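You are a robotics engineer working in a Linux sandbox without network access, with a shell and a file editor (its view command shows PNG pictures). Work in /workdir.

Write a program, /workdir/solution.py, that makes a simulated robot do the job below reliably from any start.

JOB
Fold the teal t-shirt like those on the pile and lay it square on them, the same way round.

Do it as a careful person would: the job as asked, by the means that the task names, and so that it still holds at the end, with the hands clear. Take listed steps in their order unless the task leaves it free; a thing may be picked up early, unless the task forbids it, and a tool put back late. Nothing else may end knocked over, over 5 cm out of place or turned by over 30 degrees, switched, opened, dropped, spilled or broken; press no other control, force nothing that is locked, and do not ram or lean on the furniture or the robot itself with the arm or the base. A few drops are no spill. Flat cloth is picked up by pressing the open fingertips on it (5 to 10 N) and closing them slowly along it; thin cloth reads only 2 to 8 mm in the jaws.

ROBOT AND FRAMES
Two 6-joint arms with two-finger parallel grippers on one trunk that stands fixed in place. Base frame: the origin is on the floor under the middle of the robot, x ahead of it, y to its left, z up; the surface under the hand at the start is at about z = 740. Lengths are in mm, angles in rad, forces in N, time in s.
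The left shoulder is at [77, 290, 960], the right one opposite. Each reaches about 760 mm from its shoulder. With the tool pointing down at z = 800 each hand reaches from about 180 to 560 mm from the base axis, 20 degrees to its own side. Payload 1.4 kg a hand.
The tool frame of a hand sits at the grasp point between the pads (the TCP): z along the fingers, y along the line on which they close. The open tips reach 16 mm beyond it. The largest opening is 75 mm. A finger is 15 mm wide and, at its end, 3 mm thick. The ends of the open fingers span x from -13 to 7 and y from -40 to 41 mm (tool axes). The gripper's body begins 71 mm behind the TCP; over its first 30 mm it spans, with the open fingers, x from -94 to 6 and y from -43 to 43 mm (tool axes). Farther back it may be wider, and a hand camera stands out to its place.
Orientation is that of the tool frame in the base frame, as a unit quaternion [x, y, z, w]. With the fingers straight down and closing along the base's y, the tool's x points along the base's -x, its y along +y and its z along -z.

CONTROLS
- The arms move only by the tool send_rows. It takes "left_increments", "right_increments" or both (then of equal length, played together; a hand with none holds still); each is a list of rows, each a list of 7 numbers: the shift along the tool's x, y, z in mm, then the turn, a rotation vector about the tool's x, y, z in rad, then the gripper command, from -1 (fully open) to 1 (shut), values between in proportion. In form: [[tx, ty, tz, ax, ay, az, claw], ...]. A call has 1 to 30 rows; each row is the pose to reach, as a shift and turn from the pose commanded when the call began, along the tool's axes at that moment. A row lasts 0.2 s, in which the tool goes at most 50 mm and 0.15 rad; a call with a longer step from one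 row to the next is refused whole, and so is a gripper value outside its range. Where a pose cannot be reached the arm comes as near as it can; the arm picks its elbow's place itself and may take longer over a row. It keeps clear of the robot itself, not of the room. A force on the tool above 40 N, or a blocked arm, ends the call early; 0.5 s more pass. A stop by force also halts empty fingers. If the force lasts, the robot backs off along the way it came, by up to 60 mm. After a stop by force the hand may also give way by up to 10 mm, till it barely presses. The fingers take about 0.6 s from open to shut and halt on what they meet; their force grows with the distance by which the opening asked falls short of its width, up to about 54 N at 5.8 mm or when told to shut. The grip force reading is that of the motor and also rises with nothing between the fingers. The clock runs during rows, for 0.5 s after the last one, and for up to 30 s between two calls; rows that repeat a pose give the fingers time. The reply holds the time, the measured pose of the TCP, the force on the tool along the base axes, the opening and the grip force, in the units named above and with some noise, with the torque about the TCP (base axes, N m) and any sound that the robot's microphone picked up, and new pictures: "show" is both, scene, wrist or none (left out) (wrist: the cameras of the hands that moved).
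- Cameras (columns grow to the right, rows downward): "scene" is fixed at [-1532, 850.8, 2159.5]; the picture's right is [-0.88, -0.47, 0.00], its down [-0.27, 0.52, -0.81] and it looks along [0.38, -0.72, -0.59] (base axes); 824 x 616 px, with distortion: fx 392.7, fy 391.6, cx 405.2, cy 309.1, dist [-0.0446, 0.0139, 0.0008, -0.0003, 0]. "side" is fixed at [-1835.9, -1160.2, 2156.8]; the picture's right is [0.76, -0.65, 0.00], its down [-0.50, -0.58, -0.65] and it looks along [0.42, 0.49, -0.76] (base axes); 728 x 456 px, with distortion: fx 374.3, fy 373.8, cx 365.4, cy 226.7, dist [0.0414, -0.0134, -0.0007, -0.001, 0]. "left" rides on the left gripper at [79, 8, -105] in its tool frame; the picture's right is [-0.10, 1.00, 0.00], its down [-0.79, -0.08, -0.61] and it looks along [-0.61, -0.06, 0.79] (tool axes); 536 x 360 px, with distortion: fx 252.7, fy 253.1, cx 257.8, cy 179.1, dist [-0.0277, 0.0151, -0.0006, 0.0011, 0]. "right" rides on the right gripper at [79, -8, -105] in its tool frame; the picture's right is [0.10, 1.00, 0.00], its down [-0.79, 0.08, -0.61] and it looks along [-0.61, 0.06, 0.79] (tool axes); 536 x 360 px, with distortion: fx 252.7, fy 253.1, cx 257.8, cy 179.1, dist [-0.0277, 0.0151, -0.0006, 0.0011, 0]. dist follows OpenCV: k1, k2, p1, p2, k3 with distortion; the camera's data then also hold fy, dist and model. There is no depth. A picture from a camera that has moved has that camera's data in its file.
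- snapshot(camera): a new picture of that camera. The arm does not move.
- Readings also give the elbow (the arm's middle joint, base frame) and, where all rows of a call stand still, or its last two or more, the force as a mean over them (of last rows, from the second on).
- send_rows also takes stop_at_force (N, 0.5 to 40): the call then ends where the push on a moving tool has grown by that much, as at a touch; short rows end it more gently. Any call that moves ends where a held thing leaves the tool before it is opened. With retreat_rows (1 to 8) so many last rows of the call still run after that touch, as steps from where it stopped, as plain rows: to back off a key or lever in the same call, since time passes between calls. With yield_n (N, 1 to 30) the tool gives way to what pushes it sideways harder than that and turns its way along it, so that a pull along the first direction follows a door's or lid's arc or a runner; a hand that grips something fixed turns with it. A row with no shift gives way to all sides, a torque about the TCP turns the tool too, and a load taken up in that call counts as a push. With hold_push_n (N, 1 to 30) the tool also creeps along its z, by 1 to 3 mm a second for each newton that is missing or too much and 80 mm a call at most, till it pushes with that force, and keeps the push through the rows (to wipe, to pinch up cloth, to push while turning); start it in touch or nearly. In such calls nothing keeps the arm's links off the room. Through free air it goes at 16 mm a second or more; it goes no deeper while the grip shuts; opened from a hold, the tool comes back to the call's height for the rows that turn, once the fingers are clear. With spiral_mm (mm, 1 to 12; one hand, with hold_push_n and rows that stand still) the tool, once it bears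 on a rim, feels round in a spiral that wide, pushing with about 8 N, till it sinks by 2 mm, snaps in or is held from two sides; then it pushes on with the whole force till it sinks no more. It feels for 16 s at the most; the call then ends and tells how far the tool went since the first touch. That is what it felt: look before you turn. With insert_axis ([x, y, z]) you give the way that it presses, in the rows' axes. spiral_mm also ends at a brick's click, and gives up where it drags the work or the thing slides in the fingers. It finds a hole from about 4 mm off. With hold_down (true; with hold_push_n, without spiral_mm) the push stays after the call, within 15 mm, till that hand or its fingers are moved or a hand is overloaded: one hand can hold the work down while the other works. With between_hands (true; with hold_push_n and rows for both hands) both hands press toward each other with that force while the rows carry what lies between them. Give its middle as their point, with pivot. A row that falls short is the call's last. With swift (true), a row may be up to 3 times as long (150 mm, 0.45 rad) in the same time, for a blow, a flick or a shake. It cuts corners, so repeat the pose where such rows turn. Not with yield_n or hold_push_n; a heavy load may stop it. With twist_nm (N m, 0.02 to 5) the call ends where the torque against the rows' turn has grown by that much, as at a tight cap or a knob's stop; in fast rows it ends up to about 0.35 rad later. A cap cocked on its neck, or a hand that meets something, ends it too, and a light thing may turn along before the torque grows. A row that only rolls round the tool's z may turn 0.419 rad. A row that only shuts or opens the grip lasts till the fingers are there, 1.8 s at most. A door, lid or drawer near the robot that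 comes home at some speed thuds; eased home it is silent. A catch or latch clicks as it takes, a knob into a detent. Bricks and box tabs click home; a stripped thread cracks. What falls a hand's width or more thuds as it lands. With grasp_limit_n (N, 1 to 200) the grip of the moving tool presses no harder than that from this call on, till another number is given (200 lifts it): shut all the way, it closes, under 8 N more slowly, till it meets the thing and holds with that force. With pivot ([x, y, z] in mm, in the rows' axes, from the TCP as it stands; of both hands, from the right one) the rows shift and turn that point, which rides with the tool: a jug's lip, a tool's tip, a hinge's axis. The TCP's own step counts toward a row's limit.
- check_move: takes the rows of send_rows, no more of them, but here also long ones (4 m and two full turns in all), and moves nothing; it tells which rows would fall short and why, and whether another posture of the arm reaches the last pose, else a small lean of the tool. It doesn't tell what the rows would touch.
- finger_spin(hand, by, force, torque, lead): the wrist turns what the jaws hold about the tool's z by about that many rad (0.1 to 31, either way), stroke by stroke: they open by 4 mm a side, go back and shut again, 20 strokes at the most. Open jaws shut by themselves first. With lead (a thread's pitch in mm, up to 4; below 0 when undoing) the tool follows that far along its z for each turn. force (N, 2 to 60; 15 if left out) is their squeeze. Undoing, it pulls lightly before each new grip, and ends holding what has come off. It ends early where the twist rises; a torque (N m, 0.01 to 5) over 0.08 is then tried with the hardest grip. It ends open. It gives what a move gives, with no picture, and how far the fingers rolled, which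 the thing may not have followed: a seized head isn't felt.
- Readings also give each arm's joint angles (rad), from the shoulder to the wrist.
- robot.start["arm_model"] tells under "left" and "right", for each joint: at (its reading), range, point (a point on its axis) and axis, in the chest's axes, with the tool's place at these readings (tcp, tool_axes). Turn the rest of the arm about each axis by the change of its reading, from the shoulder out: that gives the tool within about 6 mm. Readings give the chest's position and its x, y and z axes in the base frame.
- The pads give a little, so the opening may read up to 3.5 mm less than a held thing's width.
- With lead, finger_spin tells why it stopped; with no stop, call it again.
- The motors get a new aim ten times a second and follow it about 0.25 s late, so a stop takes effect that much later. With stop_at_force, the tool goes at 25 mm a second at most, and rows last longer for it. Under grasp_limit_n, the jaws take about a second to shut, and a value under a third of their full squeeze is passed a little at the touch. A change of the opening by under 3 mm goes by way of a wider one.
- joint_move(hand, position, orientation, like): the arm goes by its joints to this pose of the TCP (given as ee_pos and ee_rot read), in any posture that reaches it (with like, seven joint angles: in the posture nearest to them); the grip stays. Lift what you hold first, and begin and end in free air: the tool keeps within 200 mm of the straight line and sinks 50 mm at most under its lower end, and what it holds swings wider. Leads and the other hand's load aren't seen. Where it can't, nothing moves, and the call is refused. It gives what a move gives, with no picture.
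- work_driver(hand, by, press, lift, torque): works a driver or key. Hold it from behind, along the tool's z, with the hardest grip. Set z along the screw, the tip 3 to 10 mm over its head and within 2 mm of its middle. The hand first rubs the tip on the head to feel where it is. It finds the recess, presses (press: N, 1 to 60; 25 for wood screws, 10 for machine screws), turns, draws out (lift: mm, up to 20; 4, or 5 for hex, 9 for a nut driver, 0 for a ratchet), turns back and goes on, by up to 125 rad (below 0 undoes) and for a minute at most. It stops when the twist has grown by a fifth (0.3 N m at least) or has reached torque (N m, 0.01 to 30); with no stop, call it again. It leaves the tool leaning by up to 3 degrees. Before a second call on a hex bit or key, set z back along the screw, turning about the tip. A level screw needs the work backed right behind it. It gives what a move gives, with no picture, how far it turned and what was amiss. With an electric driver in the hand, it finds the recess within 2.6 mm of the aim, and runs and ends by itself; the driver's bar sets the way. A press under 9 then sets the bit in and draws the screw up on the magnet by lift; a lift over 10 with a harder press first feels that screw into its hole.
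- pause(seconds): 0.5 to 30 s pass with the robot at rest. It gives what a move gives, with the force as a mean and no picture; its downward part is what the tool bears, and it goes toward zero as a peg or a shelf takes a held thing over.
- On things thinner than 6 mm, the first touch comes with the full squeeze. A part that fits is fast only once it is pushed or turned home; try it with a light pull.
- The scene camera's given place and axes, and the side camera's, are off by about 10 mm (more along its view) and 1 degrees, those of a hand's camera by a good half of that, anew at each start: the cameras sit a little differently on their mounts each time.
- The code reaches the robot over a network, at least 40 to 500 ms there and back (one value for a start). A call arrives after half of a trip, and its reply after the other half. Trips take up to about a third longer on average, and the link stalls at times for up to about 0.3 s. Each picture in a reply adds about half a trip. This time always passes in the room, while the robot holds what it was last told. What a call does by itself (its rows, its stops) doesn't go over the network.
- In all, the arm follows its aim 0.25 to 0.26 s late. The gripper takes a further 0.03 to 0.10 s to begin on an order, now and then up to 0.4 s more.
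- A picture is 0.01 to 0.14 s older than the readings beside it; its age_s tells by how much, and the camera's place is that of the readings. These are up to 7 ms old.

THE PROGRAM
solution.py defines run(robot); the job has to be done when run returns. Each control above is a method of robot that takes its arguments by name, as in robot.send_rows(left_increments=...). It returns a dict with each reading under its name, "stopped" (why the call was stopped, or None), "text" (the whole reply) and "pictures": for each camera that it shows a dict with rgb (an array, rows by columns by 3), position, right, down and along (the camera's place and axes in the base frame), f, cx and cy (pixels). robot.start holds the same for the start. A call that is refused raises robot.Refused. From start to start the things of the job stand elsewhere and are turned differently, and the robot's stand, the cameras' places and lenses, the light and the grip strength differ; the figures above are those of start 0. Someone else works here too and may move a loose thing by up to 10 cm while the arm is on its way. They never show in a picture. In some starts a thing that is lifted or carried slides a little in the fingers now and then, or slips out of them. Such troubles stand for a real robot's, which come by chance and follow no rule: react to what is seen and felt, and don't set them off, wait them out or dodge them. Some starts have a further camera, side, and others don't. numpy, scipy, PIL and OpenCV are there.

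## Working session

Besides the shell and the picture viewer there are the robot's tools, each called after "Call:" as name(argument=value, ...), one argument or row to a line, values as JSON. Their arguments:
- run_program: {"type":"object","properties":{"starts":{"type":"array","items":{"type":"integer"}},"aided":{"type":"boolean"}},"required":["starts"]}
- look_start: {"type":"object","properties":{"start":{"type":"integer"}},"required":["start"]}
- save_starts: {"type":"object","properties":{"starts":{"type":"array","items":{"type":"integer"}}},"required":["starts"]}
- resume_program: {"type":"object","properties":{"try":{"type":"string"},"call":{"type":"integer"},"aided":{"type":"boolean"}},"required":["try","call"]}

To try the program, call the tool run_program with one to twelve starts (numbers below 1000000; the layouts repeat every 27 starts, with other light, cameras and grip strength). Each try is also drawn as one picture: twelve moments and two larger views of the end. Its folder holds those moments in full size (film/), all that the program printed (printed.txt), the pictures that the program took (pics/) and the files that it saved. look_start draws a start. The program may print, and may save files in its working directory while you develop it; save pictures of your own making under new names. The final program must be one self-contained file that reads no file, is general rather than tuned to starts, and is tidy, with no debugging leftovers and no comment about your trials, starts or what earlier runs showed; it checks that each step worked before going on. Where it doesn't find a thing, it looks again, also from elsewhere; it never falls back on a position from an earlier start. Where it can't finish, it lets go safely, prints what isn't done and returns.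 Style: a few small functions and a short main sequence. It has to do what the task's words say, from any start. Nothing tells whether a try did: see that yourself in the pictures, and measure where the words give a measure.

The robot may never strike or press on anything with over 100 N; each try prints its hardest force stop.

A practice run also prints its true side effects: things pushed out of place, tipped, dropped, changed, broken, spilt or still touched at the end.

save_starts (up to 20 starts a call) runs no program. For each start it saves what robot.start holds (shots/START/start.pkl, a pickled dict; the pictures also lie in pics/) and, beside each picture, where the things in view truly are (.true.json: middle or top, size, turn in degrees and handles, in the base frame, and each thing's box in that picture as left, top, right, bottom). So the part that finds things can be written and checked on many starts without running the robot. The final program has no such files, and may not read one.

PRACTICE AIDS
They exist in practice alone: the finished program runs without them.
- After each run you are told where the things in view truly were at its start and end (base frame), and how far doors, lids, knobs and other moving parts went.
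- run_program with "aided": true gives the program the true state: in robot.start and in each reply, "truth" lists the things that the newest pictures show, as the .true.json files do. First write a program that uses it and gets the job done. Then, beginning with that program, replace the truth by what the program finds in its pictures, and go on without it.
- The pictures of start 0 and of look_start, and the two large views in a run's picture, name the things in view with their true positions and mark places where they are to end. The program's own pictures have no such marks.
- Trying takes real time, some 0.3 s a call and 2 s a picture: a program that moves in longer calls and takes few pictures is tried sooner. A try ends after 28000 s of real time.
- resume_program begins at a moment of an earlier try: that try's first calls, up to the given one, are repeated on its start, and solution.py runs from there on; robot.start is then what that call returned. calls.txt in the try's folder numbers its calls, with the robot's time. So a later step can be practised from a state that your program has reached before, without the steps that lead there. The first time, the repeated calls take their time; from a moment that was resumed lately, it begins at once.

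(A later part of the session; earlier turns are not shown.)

Call:
run_program(
  starts=[0,3,12,13,15,18,19,20,21,22,23,24],
  aided=true,
)

```text
start 0: the program ran to its end; ended at 243 s after 111 calls; force stops 0; side effects: none; picture: runs/021_start0/film.png
truly, at the start (base frame, mm): teal t-shirt middle [437.0, 44.0, 742.0]; folded teal t-shirt middle [410.0, -393.0, 792.0], turned -72.0 degrees; folded teal t-shirt middle [421.0, -392.0, 771.0], turned -71.0 degrees; folded teal t-shirt middle [413.0, -387.0, 750.0], turned -73.0 degrees
truly, at the end (base frame, mm): teal t-shirt middle [404.0, -395.0, 821.0]; folded teal t-shirt middle [410.0, -393.0, 792.0], turned -72.0 degrees; folded teal t-shirt middle [421.0, -392.0, 771.0], turned -71.0 degrees; folded teal t-shirt middle [413.0, -387.0, 750.0], turned -73.0 degrees
Trying again: the cloth is not in the fingers.
Trying again: the cloth is not in the fingers.
Trying again: the cloth is not in the fingers.

start 3: the program ran to its end; ended at 161 s after 66 calls; force stops 0; side effects: none; picture: runs/021_start3/film.png
truly, at the start (base frame, mm): teal t-shirt middle [488.0, 110.0, 742.0]; folded teal t-shirt middle [469.0, -346.0, 792.0], turned -104.0 degrees; folded teal t-shirt middle [478.0, -356.0, 771.0], turned -103.0 degrees; folded teal t-shirt middle [473.0, -347.0, 750.0], turned -105.0 degrees
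truly, at the end (base frame, mm): teal t-shirt middle [469.0, -347.0, 819.0]; folded teal t-shirt middle [469.0, -346.0, 792.0], turned -104.0 degrees; folded teal t-shirt middle [478.0, -356.0, 771.0], turned -103.0 degrees; folded teal t-shirt middle [473.0, -347.0, 750.0], turned -105.0 degrees

start 12: the program ran to its end; ended at 128 s after 55 calls; force stops 0; side effects: none; picture: runs/021_start12/film.png
truly, at the start (base frame, mm): teal t-shirt middle [443.0, 75.0, 742.0]; folded teal t-shirt middle [417.0, -407.0, 792.0], turned -85.0 degrees; folded teal t-shirt middle [430.0, -403.0, 771.0], turned -83.0 degrees; folded teal t-shirt middle [423.0, -400.0, 750.0], turned -86.0 degrees
truly, at the end (base frame, mm): teal t-shirt middle [454.0, 65.0, 743.0]; folded teal t-shirt middle [417.0, -407.0, 792.0], turned -85.0 degrees; folded teal t-shirt middle [430.0, -403.0, 771.0], turned -83.0 degrees; folded teal t-shirt middle [423.0, -400.0, 750.0], turned -86.0 degrees
Trying again: the cloth is not in the fingers.
Trying again: the cloth is not in the fingers.
Trying again: the cloth is not in the fingers.
Not done: the shirt is not folded and not on the pile (the cloth is not in the fingers).

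start 13: the program ran to its end; ended at 126 s after 57 calls; force stops 0; side effects: none; picture: runs/021_start13/film.png
truly, at the start (base frame, mm): teal t-shirt middle [424.0, 61.0, 742.0]; folded teal t-shirt middle [365.0, -415.0, 792.0], turned -122.0 degrees; folded teal t-shirt middle [370.0, -418.0, 771.0], turned -121.0 degrees; folded teal t-shirt middle [367.0, -410.0, 750.0], turned -124.0 degrees
truly, at the end (base frame, mm): teal t-shirt middle [469.0, 55.0, 743.0]; folded teal t-shirt middle [365.0, -415.0, 792.0], turned -122.0 degrees; folded teal t-shirt middle [370.0, -418.0, 771.0], turned -121.0 degrees; folded teal t-shirt middle [367.0, -410.0, 750.0], turned -124.0 degrees
Trying again: the cloth is not in the fingers.
Trying again: the cloth is not in the fingers.
Trying again: the cloth is not in the fingers.
Not done: the shirt is not folded and not on the pile (the cloth is not in the fingers).

start 15: the program ran to its end; ended at 157 s after 74 calls; force stops 0; side effects: none; picture: runs/021_start15/film.png
truly, at the start (base frame, mm): teal t-shirt middle [441.0, 37.0, 742.0]; folded teal t-shirt middle [309.0, -431.0, 792.0], turned -82.0 degrees; folded teal t-shirt middle [321.0, -426.0, 771.0], turned -81.0 degrees; folded teal t-shirt middle [315.0, -422.0, 750.0], turned -83.0 degrees
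truly, at the end (base frame, mm): teal t-shirt middle [451.0, 24.0, 744.0]; folded teal t-shirt middle [309.0, -431.0, 792.0], turned -82.0 degrees; folded teal t-shirt middle [321.0, -426.0, 771.0], turned -81.0 degrees; folded teal t-shirt middle [315.0, -422.0, 750.0], turned -83.0 degrees
Trying again: the cloth is not in the fingers.
Trying again: the cloth is not in the fingers.
Trying again: the cloth is not in the fingers.
Not done: the shirt is not folded and not on the pile (the cloth is not in the fingers).

start 18: the program ran to its end; ended at 187 s after 86 calls; force stops 0; side effects: none; picture: runs/021_start18/film.png
truly, at the start (base frame, mm): teal t-shirt middle [406.0, 39.0, 742.0]; folded teal t-shirt middle [326.0, -399.0, 792.0], turned -102.0 degrees; folded teal t-shirt middle [335.0, -410.0, 771.0], turned -101.0 degrees; folded teal t-shirt middle [330.0, -401.0, 750.0], turned -103.0 degrees
truly, at the end (base frame, mm): teal t-shirt middle [464.0, 27.0, 744.0]; folded teal t-shirt middle [326.0, -399.0, 792.0], turned -102.0 degrees; folded teal t-shirt middle [335.0, -410.0, 771.0], turned -101.0 degrees; folded teal t-shirt middle [330.0, -401.0, 750.0], turned -103.0 degrees
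Trying again: the cloth is not in the fingers.
Trying again: the cloth is not in the fingers.
Trying again: the cloth is not in the fingers.
Trying again: the cloth is not in the fingers.
Not done: the shirt is not folded and not on the pile (the cloth is not in the fingers).

start 19: the program ran to its end; ended at 241 s after 101 calls; force stops 0; side effects: none; picture: runs/021_start19/film.png
truly, at the start (base frame, mm): teal t-shirt middle [438.0, 126.0, 742.0]; folded teal t-shirt middle [294.0, -314.0, 792.0], turned -103.0 degrees; folded teal t-shirt middle [303.0, -325.0, 771.0], turned -102.0 degrees; folded teal t-shirt middle [298.0, -316.0, 750.0], turned -104.0 degrees
truly, at the end (base frame, mm): teal t-shirt middle [529.0, -17.0, 752.0]; folded teal t-shirt middle [294.0, -314.0, 792.0], turned -103.0 degrees; folded teal t-shirt middle [303.0, -325.0, 771.0], turned -102.0 degrees; folded teal t-shirt middle [298.0, -316.0, 750.0], turned -104.0 degrees
Trying again: a hand could not get where it had to.
Trying again: the right hand does not reach [ 330. -600.  990.].
Trying again: the right hand does not reach [ 330. -600.  990.].
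Trying again: the right hand does not reach [ 330. -600.  990.].
Not done: the shirt is folded but does not lie square on the pile (the right hand does not reach [ 330. -600.  990.]).

start 20: the program ran to its end; ended at 156 s after 65 calls; force stops 0; side effects: none; picture: runs/021_start20/film.png
truly, at the start (base frame, mm): teal t-shirt middle [485.0, 80.0, 742.0]; folded teal t-shirt middle [453.0, -431.0, 792.0], turned -68.0 degrees; folded teal t-shirt middle [463.0, -432.0, 771.0], turned -67.0 degrees; folded teal t-shirt middle [456.0, -428.0, 750.0], turned -69.0 degrees
truly, at the end (base frame, mm): teal t-shirt middle [447.0, -433.0, 819.0]; folded teal t-shirt middle [452.0, -431.0, 792.0], turned -68.0 degrees; folded teal t-shirt middle [463.0, -432.0, 771.0], turned -67.0 degrees; folded teal t-shirt middle [456.0, -428.0, 750.0], turned -69.0 degrees

start 21: the program ran to its end; ended at 87 s after 40 calls; force stops 0; side effects: none; picture: runs/021_start21/film.png
truly, at the start (base frame, mm): teal t-shirt middle [464.0, -8.0, 742.0]; folded teal t-shirt middle [451.0, -473.0, 792.0], turned -107.0 degrees; folded teal t-shirt middle [459.0, -481.0, 771.0], turned -106.0 degrees; folded teal t-shirt middle [454.0, -472.0, 750.0], turned -109.0 degrees
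truly, at the end (base frame, mm): teal t-shirt middle [488.0, -10.0, 742.0]; folded teal t-shirt middle [451.0, -473.0, 792.0], turned -107.0 degrees; folded teal t-shirt middle [459.0, -481.0, 771.0], turned -106.0 degrees; folded teal t-shirt middle [454.0, -472.0, 750.0], turned -109.0 degrees
Trying again: a hand could not get where it had to.
Trying again: a hand could not get where it had to.
Not done: the shirt is not folded and not on the pile (a hand could not get where it had to).

start 22: the program ran to its end; ended at 161 s after 73 calls; force stops 0; side effects: none; picture: runs/021_start22/film.png
truly, at the start (base frame, mm): teal t-shirt middle [433.0, 41.0, 742.0]; folded teal t-shirt middle [420.0, -397.0, 792.0], turned -63.0 degrees; folded teal t-shirt middle [429.0, -398.0, 771.0], turned -62.0 degrees; folded teal t-shirt middle [422.0, -396.0, 750.0], turned -64.0 degrees
truly, at the end (base frame, mm): teal t-shirt middle [462.0, 28.0, 744.0]; folded teal t-shirt middle [420.0, -397.0, 792.0], turned -63.0 degrees; folded teal t-shirt middle [429.0, -398.0, 771.0], turned -62.0 degrees; folded teal t-shirt middle [422.0, -396.0, 750.0], turned -64.0 degrees
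Trying again: the cloth is not in the fingers.
Trying again: the cloth is not in the fingers.
Trying again: the cloth is not in the fingers.
Not done: the shirt is not folded and not on the pile (the cloth is not in the fingers).

start 23: the program ran to its end; ended at 168 s after 79 calls; force stops 0; side effects: none; picture: runs/021_start23/film.png
truly, at the start (base frame, mm): teal t-shirt middle [437.0, 130.0, 742.0]; folded teal t-shirt middle [281.0, -313.0, 792.0], turned -93.0 degrees; folded teal t-shirt middle [292.0, -317.0, 771.0], turned -92.0 degrees; folded teal t-shirt middle [286.0, -313.0, 750.0], turned -95.0 degrees
truly, at the end (base frame, mm): teal t-shirt middle [444.0, 29.0, 744.0]; folded teal t-shirt middle [281.0, -313.0, 792.0], turned -93.0 degrees; folded teal t-shirt middle [292.0, -317.0, 771.0], turned -92.0 degrees; folded teal t-shirt middle [286.0, -313.0, 750.0], turned -95.0 degrees
Trying again: the cloth is not in the fingers.
Trying again: the cloth is not in the fingers.
Trying again: the cloth is not in the fingers.
Not done: the shirt is not folded and not on the pile (the cloth is not in the fingers).

start 24: the program ran to its end; ended at 91 s after 40 calls; force stops 0; side effects: none; picture: runs/021_start24/film.png
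truly, at the start (base frame, mm): teal t-shirt middle [497.0, 159.0, 742.0]; folded teal t-shirt middle [452.0, -328.0, 792.0], turned -66.0 degrees; folded teal t-shirt middle [462.0, -330.0, 771.0], turned -65.0 degrees; folded teal t-shirt middle [455.0, -326.0, 750.0], turned -67.0 degrees
truly, at the end (base frame, mm): teal t-shirt middle [456.0, 27.0, 745.0]; folded teal t-shirt middle [452.0, -328.0, 792.0], turned -66.0 degrees; folded teal t-shirt middle [462.0, -330.0, 771.0], turned -65.0 degrees; folded teal t-shirt middle [455.0, -326.0, 750.0], turned -67.0 degrees
Trying again: a hand could not get where it had to.
Not done: the shirt is not folded and not on the pile (a hand could not get where it had to).
```

```bash
cd /workdir; for k in 0 12 13 15 18 22 23; do echo "=== $k"; grep -n -B4 '^<! \(take_edge\|fold_side\|fold_in_half\|hang_up\|carry\)' runs/021_start$k/log.txt | cut -c1-230 | head -24; done
```

```text
=== 0
95-       press r aim [240.4 130.5 739.9] err [-3.1  1.6  6.5]
96-< press {'r': 2.0}
97-[33] send_rows t=79.5 real 25 r:[253.3, 130.6, 763.9] F[1.7, 4.3, 2.2] w0.1
98-       take_edge r aim [241.6 107.9 738. ] err [-1.5 12.1  8.3]
99:<! take_edge the cloth is not in the fingers
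100:<! fold_side the cloth is not in the fingers
--
133-       press r aim [239.6 126.3 736.8] err [-1.2 -0.5  9.1]
134-< press {'r': 5.1}
135-[46] send_rows t=103.9 real 24 r:[252.6, 127.9, 763.9] F[2.0, 4.0, 2.7] w0.2
136-       take_edge r aim [240.4 103.8 734.9] err [-1.5 13.8 10.6]
137:<! take_edge the cloth is not in the fingers
138:<! fold_side the cloth is not in the fingers
--
169-       press r aim [239.7 120.3 739.9] err [-1.  -1.   6.1]
170-< press {'r': 2.0}
171-[58] send_rows t=127.4 real 24 r:[252.2, 120.4, 763.8] F[1.7, 3.3, 2.5] w0.1
172-       take_edge r aim [240.4  97.7 738. ] err [-1.4 11.5  7.7]
173:<! take_edge the cloth is not in the fingers
174:<! fold_side the cloth is not in the fingers
=== 12
39-       press l aim [ 312.2 -141.2  741.4] err [-5.4  4.1  8.1]
40-< press {'l': 2.0}
41-[13] send_rows t=39.6 real 33 l:[317.1, -133.1, 764.7] F[2.2, -3.4, 3.0] w0.0
42-       take_edge l aim [ 304.4 -119.8  738. ] err [  4.1 -11.8   9.4]
43:<! take_edge the cloth is not in the fingers
44:<! fold_side the cloth is not in the fingers
--
75-       press l aim [ 312.9 -143.1  743.8] err [-2.9  0.3  8.4]
76-< press {'l': 2.0}
77-[25] send_rows t=66.0 real 36 l:[315.3, -135.2, 765.0] F[1.9, -3.5, 1.7] w0.2
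78-       take_edge l aim [ 303.9 -121.7  738. ] err [  3.5 -13.8  10.3]
79:<! take_edge the cloth is not in the fingers
80:<! fold_side the cloth is not in the fingers
--
111-       press l aim [ 311.8 -142.8  743.8] err [-1.3 -1.6  8.3]
112-< press {'l': 2.0}
113-[37] send_rows t=92.3 real 26 l:[316.0, -136.3, 765.3] F[1.4, -4.4, 2.3] w0.1
114-       take_edge l aim [ 302.7 -121.4  738. ] err [  5.9 -14.8   9.7]
115:<! take_edge the cloth is not in the fingers
116:<! fold_side the cloth is not in the fingers
--
147-       press l aim [ 308.8 -138.4  743.8] err [-0.6 -2.4  8.5]
148-< press {'l': 2.0}
149-[49] send_rows t=118.3 real 31 l:[312.6, -131.7, 765.2] F[1.6, -3.8, 2.1] w0.0
=== 13
43-       press l aim [ 295.8 -126.8  740.1] err [ 3.1 -1.4 10.1]
44-< press {'l': 2.0}
45-[15] send_rows t=42.1 real 35 l:[305.6, -117.8, 760.7] F[1.5, -3.7, 2.6] w0.1
46-       take_edge l aim [ 292.1 -104.5  738. ] err [  3.8 -12.2  10.9]
47:<! take_edge the cloth is not in the fingers
48:<! fold_side the cloth is not in the fingers
--
79-       press l aim [ 293.6 -121.2  741.3] err [2.7 0.8 9.4]
80-< press {'l': 2.0}
81-[27] send_rows t=66.6 real 32 l:[304.5, -113.2, 760.6] F[2.5, -2.8, 3.0] w0.1
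82-       take_edge l aim [289.3 -98.9 738. ] err [  4.6 -13.9  10.5]
83:<! take_edge the cloth is not in the fingers
84:<! fold_side the cloth is not in the fingers
--
115-       press l aim [ 288.2 -113.5  741.3] err [-1.1  1.2  9.8]
116-< press {'l': 2.0}
117-[39] send_rows t=91.8 real 30 l:[296.9, -106.0, 760.6] F[2.1, -2.6, 2.5] w0.3
118-       take_edge l aim [283.9 -91.2 738. ] err [  1.9 -13.8  10.5]
119:<! take_edge the cloth is not in the fingers
120:<! fold_side the cloth is not in the fingers
--
151-       press l aim [ 289.  -110.1  741.3] err [-1.5  2.8 10. ]
152-< press {'l': 2.0}
153-[51] send_rows t=116.5 real 30 l:[297.3, -102.9, 760.6] F[1.0, -2.5, 2.6] w0.0
=== 15
93-       press r aim [245.1 137.6 739.9] err [-4.5 -1.4  8.2]
94-< press {'r': 2.0}
95-[32] send_rows t=77.3 real 27 r:[249.3, 123.8, 763.0] F[1.7, 2.9, 3.3] w0.0
96-       take_edge r aim [245.9 115.  738. ] err [-1.9 11.8  9.3]
97:<! take_edge the cloth is not in the fingers
98:<! fold_side the cloth is not in the fingers
--
129-       press r aim [246.6 134.4 741.1] err [ 1.8 -0.8  7.9]
130-< press {'r': 2.0}
131-[44] send_rows t=101.0 real 23 r:[253.2, 121.7, 762.8] F[1.0, 4.5, 3.6] w0.0
132-       take_edge r aim [246.6 111.7 738. ] err [ 1.7 14.   9.2]
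133:<! take_edge the cloth is not in the fingers
134:<! fold_side the cloth is not in the fingers
--
165-       press r aim [244.5 132.2 741.1] err [-1.5 -2.3  8.3]
166-< press {'r': 2.0}
167-[56] send_rows t=124.3 real 27 r:[249.1, 118.4, 762.7] F[1.5, 3.7, 2.6] w0.1
168-       take_edge r aim [244.6 109.5 738. ] err [-1.1 12.5  9.1]
169:<! take_edge the cloth is not in the fingers
170:<! fold_side the cloth is not in the fingers
--
201-       press r aim [244.8 128.4 741.1] err [-0.7  0.2  8.1]
202-< press {'r': 2.0}
203-[68] send_rows t=147.7 real 21 r:[250.0, 115.6, 762.6] F[1.6, 3.9, 3.4] w0.0
=== 18
43-       press l aim [ 267.2 -122.   739.9] err [-0.7  1.2  6.6]
44-< press {'l': 2.0}
45-[15] send_rows t=42.4 real 31 l:[279.9, -117.1, 763.6] F[2.9, -4.9, 3.8] w0.0
46-       take_edge l aim [267.2 -99.5 738. ] err [ -0.5 -10.9   8. ]
47:<! take_edge the cloth is not in the fingers
48:<! fold_side the cloth is not in the fingers
--
129-       press r aim [241.6 141.  741. ] err [-2.3  1.3  8.6]
130-< press {'r': 2.0}
131-[44] send_rows t=105.0 real 27 r:[249.9, 144.1, 763.2] F[2.0, 4.2, 4.3] w0.0
132-       take_edge r aim [242.7 118.3 738. ] err [-2.4 12.7 10.2]
133:<! take_edge the cloth is not in the fingers
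134:<! fold_side the cloth is not in the fingers
--
165-       press r aim [243.5 137.6 741. ] err [ 0.8 -0.2  8.9]
166-< press {'r': 2.0}
167-[56] send_rows t=129.4 real 25 r:[254.3, 140.7, 763.3] F[1.3, 4.3, 3.1] w0.1
168-       take_edge r aim [244.5 114.9 738. ] err [-0.1 12.9 10. ]
169:<! take_edge the cloth is not in the fingers
170:<! fold_side the cloth is not in the fingers
--
201-       press r aim [242.8 136.1 741. ] err [ 0.8 -1.5  8.7]
202-< press {'r': 2.0}
203-[68] send_rows t=153.4 real 15 r:[253.6, 140.0, 763.3] F[1.8, 4.1, 2.8] w0.0
=== 22
91-       press r aim [247.7 149.2 741. ] err [-1.7  2.6 10.1]
92-< press {'r': 2.0}
93-[31] send_rows t=78.0 real 25 r:[260.0, 139.8, 767.7] F[1.5, 4.2, 2.4] w0.2
94-       take_edge r aim [248.4 126.5 738. ] err [ 0.  13.2 11.1]
95:<! take_edge the cloth is not in the fingers
96:<! fold_side the cloth is not in the fingers
--
127-       press r aim [249.3 144.  741. ] err [0.1 0.9 9.6]
128-< press {'r': 2.0}
129-[43] send_rows t=102.3 real 26 r:[261.9, 135.5, 767.3] F[0.6, 3.4, 2.9] w0.2
130-       take_edge r aim [249.9 121.3 738. ] err [ 0.7 14.5 11. ]
131:<! take_edge the cloth is not in the fingers
132:<! fold_side the cloth is not in the fingers
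--
163-       press r aim [247.5 139.5 741. ] err [ 0.3 -2.3 10. ]
164-< press {'r': 2.0}
165-[55] send_rows t=126.7 real 24 r:[259.6, 129.9, 767.2] F[0.5, 3.0, 3.6] w0.0
166-       take_edge r aim [248.1 116.8 738. ] err [ 0.3 13.2 11.3]
167:<! take_edge the cloth is not in the fingers
168:<! fold_side the cloth is not in the fingers
--
199-       press r aim [247.  138.6 741. ] err [ 1.2 -0.8  9.5]
200-< press {'r': 2.0}
201-[67] send_rows t=151.1 real 25 r:[259.9, 129.6, 767.2] F[1.1, 4.5, 3.3] w0.0
=== 23
99-       press r aim [213.2 123.8 741. ] err [-3.6  0.2  8.9]
100-< press {'r': 2.0}
101-[35] send_rows t=85.5 real 19 r:[224.7, 117.8, 765.4] F[0.8, 4.2, 3.8] w0.0
102-       take_edge r aim [214.8 101.1 738. ] err [-1.6 12.2  9.3]
103:<! take_edge the cloth is not in the fingers
104:<! fold_side the cloth is not in the fingers
--
137-       press r aim [214.5 118.4 734.3] err [-2.  -3.3 14.2]
138-< press {'r': 7.6}
139-[48] send_rows t=110.2 real 19 r:[225.6, 112.5, 764.8] F[1.2, 3.6, 4.4] w0.0
140-       take_edge r aim [216.5  95.9 732.4] err [-3.1 12.  15.2]
141:<! take_edge the cloth is not in the fingers
142:<! fold_side the cloth is not in the fingers
--
173-       press r aim [213.6 120.3 741. ] err [-0.8 -1.1  8.4]
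174-< press {'r': 2.0}
175-[60] send_rows t=133.9 real 24 r:[225.6, 114.8, 765.3] F[1.6, 3.2, 3.1] w0.0
176-       take_edge r aim [215.3  97.7 738. ] err [-0.9 12.9  9.8]
177:<! take_edge the cloth is not in the fingers
178:<! fold_side the cloth is not in the fingers
--
211-       press r aim [214.  119.4 735.9] err [-1.2 -2.9 12.2]
212-< press {'r': 6.0}
213-[73] send_rows t=158.6 real 22 r:[225.5, 114.3, 765.0] F[1.7, 3.6, 4.8] w0.1
```

```bash
cd /workdir && sed -n 1,90p runs/021_start12/log.txt | cut -c1-250
```

```text
> survey
[1] send_rows t=1.8 real 4 l:[330.1, 190.6, 948.6] F[2.7, -0.5, 0.2] w75.1 r:[327.8, -112.4, 947.8] F[-1.6, -1.0, -0.5] w74.9
       survey l aim [330. 190. 935.] err [ 0.2  0.7 -2.4] r aim [ 330. -110.  935.] err [-2.6 -2.9 -3.5]
[2] send_rows t=4.7 real 6 l:[387.9, 279.2, 949.5] F[-2.6, -0.7, -1.3] w75.1 r:[389.3, -199.0, 951.8] F[-3.2, -0.8, -1.3] w74.9
       survey l aim [390. 280. 935.] err [-1.9 -1.  -1.7] r aim [ 390. -200.  935.] err [-0.9  1.1  1. ]
[3] send_rows t=7.8 real 5 l:[418.5, 311.8, 951.9] F[-2.0, -0.2, -1.2] w75.1 r:[418.6, -231.7, 948.3] F[2.1, 0.5, 0.5] w74.9
       survey l aim [420. 310. 935.] err [-1.4 -0.9  1.2] r aim [ 420. -230.  935.] err [-1.7  1.1 -2.2]
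    truth {'centre': [443.0, 75.0, 742.0], 'corners': [[276.0, -157.0, 742.0], [630.0, -128.0, 743.0], [472.0, 351.0, 743.0], [170.0, 159.0, 742.0]], 'top_z': 749.0}
< survey ['[214.    3.1  18.3]', [1, -1], 186.0, 0.0]
> draw_out
[4] send_rows t=18.9 real 9 l:[538.0, 238.9, 775.8] F[0.2, 0.6, 0.5] w20.7 r:[610.0, 3.8, 772.7] F[0.4, 0.4, 0.6] w20.1
       draw_out l aim [541.7 238.  762. ] err [-7.6  0.6 -1.9] r aim [617.2  10.2 762. ] err [-6.8 -0.3 -4.1]
> press
[5] send_rows t=20.2 real 17 l:[544.4, 238.2, 758.5] F[0.2, 0.3, 6.6] w20.4 r:[619.4, 8.6, 766.9] F[-3.7, -1.8, 5.0] w19.6
       press l aim [541.7 238.  738. ] err [-1.3 -0.2  4.7] r aim [617.2  10.2 738. ] err [ 3.5  4.9 14.3]
< press {'l': 2.0, 'r': 2.0}
[6] send_rows t=21.5 real 23 l:[557.9, 239.6, 759.6] F[-5.7, 0.3, 1.4] w20.4 r:[634.8, 11.5, 767.7] F[-5.3, -1.4, 1.7] w19.6
       draw_out l aim [555.8 238.  738. ] err [-0.8  0.7  6.4] r aim [631.2  10.2 738. ] err [ 4.4  8.6 14.6]
[7] send_rows t=22.9 real 17 l:[560.0, 239.6, 812.3] F[-0.3, -0.1, -0.7] w20.5 r:[629.4, 7.5, 813.5] F[-0.3, 1.0, -0.4] w20.3
       draw_out l aim [555.8 238.  800. ] err [ 1.   0.5 -4. ] r aim [631.2  10.2 800. ] err [-1.1  4.3 -2.3]
> locate
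[8] send_rows t=27.9 real 7 l:[347.6, 223.3, 948.2] F[2.7, -0.4, 0.6] w74.9 r:[535.0, -82.7, 943.5] F[3.2, 1.7, 0.4] w75.0
       locate l aim [343.9 225.8 930. ] err [-2.6  0.2 -0.1] r aim [529.8 -81.3 930. ] err [-1.4 -1.1 -8.2]
    fit locate ['[232.1  -5.6  20.2 186.    0. ]', 'miss[ 2.6  8.1 14. ]']
    truth {'centre': [459.0, 75.0, 742.0], 'corners': [[300.0, -162.0, 742.0], [653.0, -119.0, 742.0], [484.0, 348.0, 742.0], [184.0, 151.0, 742.0]], 'top_z': 748.0}
< locate ['[232.1  -5.6  20.2]', [1, -1], 186.0, 0.0]
< draw_out ['[232.1  -5.6  20.2]', [1, -1], 186.0, 0.0]
> fold_side
[9] send_rows t=33.4 real 5 l:[318.4, -83.7, 839.3] F[-2.7, 3.2, 0.7] w45.1 r:[436.1, -408.9, 936.9] F[-4.0, 0.6, -0.8] w44.8
       fold_side r aim [ 430. -400.  920.] err [-1.9 -0.9 -0.7] l aim [310.  -81.7 820. ] err [0.  0.4 1.5]
> take_edge
[10] send_rows t=35.1 real 5 l:[316.5, -139.2, 804.5] F[-1.9, 3.1, -0.1] w45.1
       take_edge l aim [ 311.2 -139.3  786.4] err [-2.1  1.6  1.1]
    fit edge_shift ['[ 1.1 -1.9]', 'miss[0.1 0.2 1. ]']
[11] send_rows t=36.2 real 1 l:[315.7, -139.1, 780.8] F[-1.7, -0.6, 0.9] w45.1
       take_edge l aim [ 312.2 -141.2  763.4] err [-4.4  3.4  0.6]
> press
[12] send_rows t=37.5 real 10 l:[315.1, -138.9, 766.5] F[-1.6, 3.1, 5.2] w45.2
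       press l aim [ 312.2 -141.2  741.4] err [-5.4  4.1  8.1]
< press {'l': 2.0}
[13] send_rows t=39.6 real 33 l:[317.1, -133.1, 764.7] F[2.2, -3.4, 3.0] w0.0
       take_edge l aim [ 304.4 -119.8  738. ] err [  4.1 -11.8   9.4]
<! take_edge the cloth is not in the fingers
<! fold_side the cloth is not in the fingers
! Trying again: the cloth is not in the fingers.
> let_go
[14] send_rows t=41.5 real 29 l:[314.0, -127.7, 767.3] F[0.8, -1.7, 0.6] w23.6 r:[436.7, -409.3, 937.1] F[-2.2, 0.0, -1.0] w44.8
       let_go l aim [ 304.4 -119.8  746. ] err [ 1.3 -5.6  4.1] r aim [ 430. -400.  920.] err [-1.  -1.  -0.6]
[15] send_rows t=42.8 real 18 l:[313.8, -124.3, 832.6] F[-0.6, 0.3, -0.1] w23.9 r:[436.7, -409.3, 937.1] F[-3.4, 0.4, -0.3] w44.8
       let_go l aim [ 304.4 -119.8  816. ] err [ 1.5 -2.7 -0.9] r aim [ 430. -400.  920.] err [-1.  -1.  -0.6]
[16] send_rows t=44.8 real 2 r:[373.7, -228.7, 935.2] F[2.8, 0.6, 0.1] w71.4 right hand out of reach, approached as far as the arm can: row 7 (row 7: the arm would meet the other arm; short by 8.0 mm and 0.0 rad)
       let_go r aim [ 363.4 -224.5  917.6] err [0. 0. 0.] apart 124 2.9 5.3
[17] send_rows t=47.7 real 4 l:[355.7, 186.4, 936.0] F[1.2, -0.3, 0.3] w75.0
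       let_go l aim [350. 190. 920.] err [-2.  -0.7 -2. ]
[18] joint_move t=48.6 real 1
[19] joint_move t=49.5 real 1
< let_go None
> locate
[20] send_rows t=54.4 real 7 l:[346.5, 219.6, 947.2] F[2.3, -0.5, 1.2] w75.0 r:[542.1, -82.5, 952.6] F[-2.5, -2.6, -1.2] w74.5
       locate l aim [340.5 220.8 930. ] err [-0.   1.6 -0.8] r aim [536.6 -80.  930. ] err [ 0.1 -1.6  1.2]
    fit locate ['[234.2 -26.7  22.9 186.    0. ]', 'miss[ 1.2 17.4 24. ]']
    truth {'centre': [456.0, 65.0, 742.0], 'corners': [[298.0, -161.0, 742.0], [655.0, -123.0, 742.0], [465.0, 340.0, 742.0], [179.0, 125.0, 742.0]], 'top_z': 757.0}
< locate ['[234.2 -26.7  22.9]', [1, -1], 186.0, 0.0]
> fold_side
[21] send_rows t=59.9 real 5 l:[317.9, -99.3, 838.3] F[-1.5, 2.2, 1.0] w45.0 r:[437.3, -408.3, 936.4] F[-2.8, 0.7, -1.0] w44.6
       fold_side r aim [ 430. -400.  920.] err [-0.6 -0.  -1.3] l aim [310.  -98.6 820. ] err [0.  0.2 0.5]
> take_edge
[22] send_rows t=61.5 real 3 l:[325.0, -156.2, 808.4] F[-2.9, 2.9, -0.8] w45.0
       take_edge l aim [ 319.7 -156.9  788.8] err [-2.8  0.8  2. ]
    fit edge_shift ['[-6.8 13.8]', 'miss[ 1.7  4.8 16.1]']
[23] send_rows t=62.6 real 2 l:[312.2, -134.9, 774.4] F[0.6, -1.5, -0.9] w45.0
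       take_edge l aim [ 312.9 -143.1  765.8] err [-9.   9.7 -8.4]
> press
[24] send_rows t=63.9 real 16 l:[318.2, -143.3, 769.5] F[0.0, -0.2, 5.0] w45.0
       press l aim [ 312.9 -143.1  743.8] err [-2.9  0.3  8.4]
< press {'l': 2.0}
[25] send_rows t=66.0 real 36 l:[315.3, -135.2, 765.0] F[1.9, -3.5, 1.7] w0.2
       take_edge l aim [ 303.9 -121.7  738. ] err [  3.5 -13.8  10.3]
<! take_edge the cloth is not in the fingers
<! fold_side the cloth is not in the fingers
! Trying again: the cloth is not in the fingers.
> let_go
[26] send_rows t=67.4 real 37 l:[311.8, -131.8, 769.2] F[1.5, -1.6, 0.0] w23.7 r:[437.7, -408.4, 936.4] F[-2.7, 0.6, -0.3] w44.6
       let_go l aim [ 303.9 -121.7  746. ] err [ 0.4 -9.7  5.9] r aim [ 430. -400.  920.] err [-0.2 -0.5 -1.2]
[27] send_rows t=68.6 real 28 l:[310.2, -126.6, 833.2] F[-0.3, -0.1, -1.0] w23.7 r:[437.8, -408.4, 936.4] F[-3.1, -0.1, -0.7] w44.6
       let_go l aim [ 303.9 -121.7  816. ] err [-1.6 -4.4 -0.3] r aim [ 430. -400.  920.] err [-0.2 -0.5 -1.2]
[28] send_rows t=70.9 real 2 r:[367.6, -212.1, 935.1] F[3.6, 0.1, 0.1] w74.7 right hand out of reach, approached as far as the arm can: row 8 (row 8: the arm would meet the other arm; short by 21.0 mm and 0.0 rad)
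       let_go r aim [ 357.3 -208.   917.6] err [0. 0. 0.] apart 125 2.9 5.3
[29] send_rows t=73.8 real 3 l:[357.2, 185.3, 936.8] F[0.1, 0.1, -0.6] w74.8
       let_go l aim [350. 190. 920.] err [-0.  -1.6 -1.7]
```

```bash
cd /workdir && ls runs/ | tr '\n' ' '; echo; ls runs/018_start0; ls dev; grep -h -B8 -A6 -i 'pinch' runs/018_start0/log.txt | cut -c1-220 | head -60
```

```text
003_start3 004_start0 005_start0 006_start0 006_start16 006_start21 006_start27 006_start3 006_start54 007_start0 007_start19 007_start24 008_start0 010_start0 010_start27 010_start54 011_start0 012_start0 013_start0 013_start108 013_start27 013_start54 013_start81 014_start0 014_start108 014_start27 014_start54 014_start81 015_start0 015_start13 015_start18 015_start19 015_start24 015_start27 015_start3 015_start54 016_start54 017_start54 018_start0 018_start108 018_start13 018_start18 018_start19 018_start21 018_start24 018_start26 018_start27 018_start3 018_start54 018_start81 019_start19 019_start21 019_start24 019_start3 020_start23 021_start0 021_start12 021_start13 021_start15 021_start18 021_start19 021_start20 021_start21 021_start22 021_start23 021_start24 021_start3 
calls.txt
film
film.png
log.txt
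mark_pack.pkl
pics
printed.txt
solution.py
v01_survey_l.pkl
v01_survey_l.png
v02_survey_r.pkl
v02_survey_r.png
v03_survey_l.pkl
v03_survey_l.png
v04_survey_r.pkl
v04_survey_r.png
v05_survey_l.pkl
v05_survey_l.png
v06_survey_r.pkl
v06_survey_r.png
v07_find_flat_l.pkl
v07_find_flat_l.png
v08_find_flat_r.pkl
v08_find_flat_r.png
v09_take_edge_l.pkl
v09_take_edge_l.png
v10_take_edge_r.pkl
v10_take_edge_r.png
v11_find_flat_l.pkl
v11_find_flat_l.png
v12_find_flat_r.pkl
v12_find_flat_r.png
v13_take_edge_r.pkl
v13_take_edge_r.png
v14_take_edge_l.pkl
v14_take_edge_l.png
v15_find_strip_l.pkl
v15_find_strip_l.png
v16_find_strip_r.pkl
v16_find_strip_r.png
v17_take_edge_l.pkl
v17_take_edge_l.png
v18_take_edge_r.pkl
v18_take_edge_r.png
v19_find_strip_l.pkl
v19_find_strip_l.png
v20_find_strip_r.pkl
v20_find_strip_r.png
v21_find_pile_r.pkl
v21_find_pile_r.png
v22_find_pile_r.pkl
v22_find_pile_r.png
v23_take_edge_r.pkl
v23_take_edge_r.png
v24_carry_r.pkl
v24_carry_r.png
v25_wlifted.png
v26_carry_r.pkl
v26_carry_r.png
v27_wside.png
v28_carry_r.pkl
v28_carry_r.png
v29_wabove.png
v30_wmid.png
v31_carry_r.pkl
v31_carry_r.png
v32_wdown.png
v33_woff.png
v34_carry_r.pkl
v34_carry_r.png
all0.png
all10.png
all20.png
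base.py
brief.sh
c2.py
cal.pkl
cal2.pkl
caltest.py
dry.py
e1.py
e2.py
geo.py
geo2.py
geo3.py
harness.py
hooks.py
kin.py
list.py
m1.py
m2.py
m3.py
m4.py
mk.sh
pnp.py
reach.py
reach2.py
s.png
sheet.py
sweep.pkl
sweep.py
t.png
t1.py
t10.py
t11.py
t2.py
t3.py
t4.py
t5.py
t6.py
t7.py
t8.py
t9.py
top.py
vis.py
x1.py
x2.py
```

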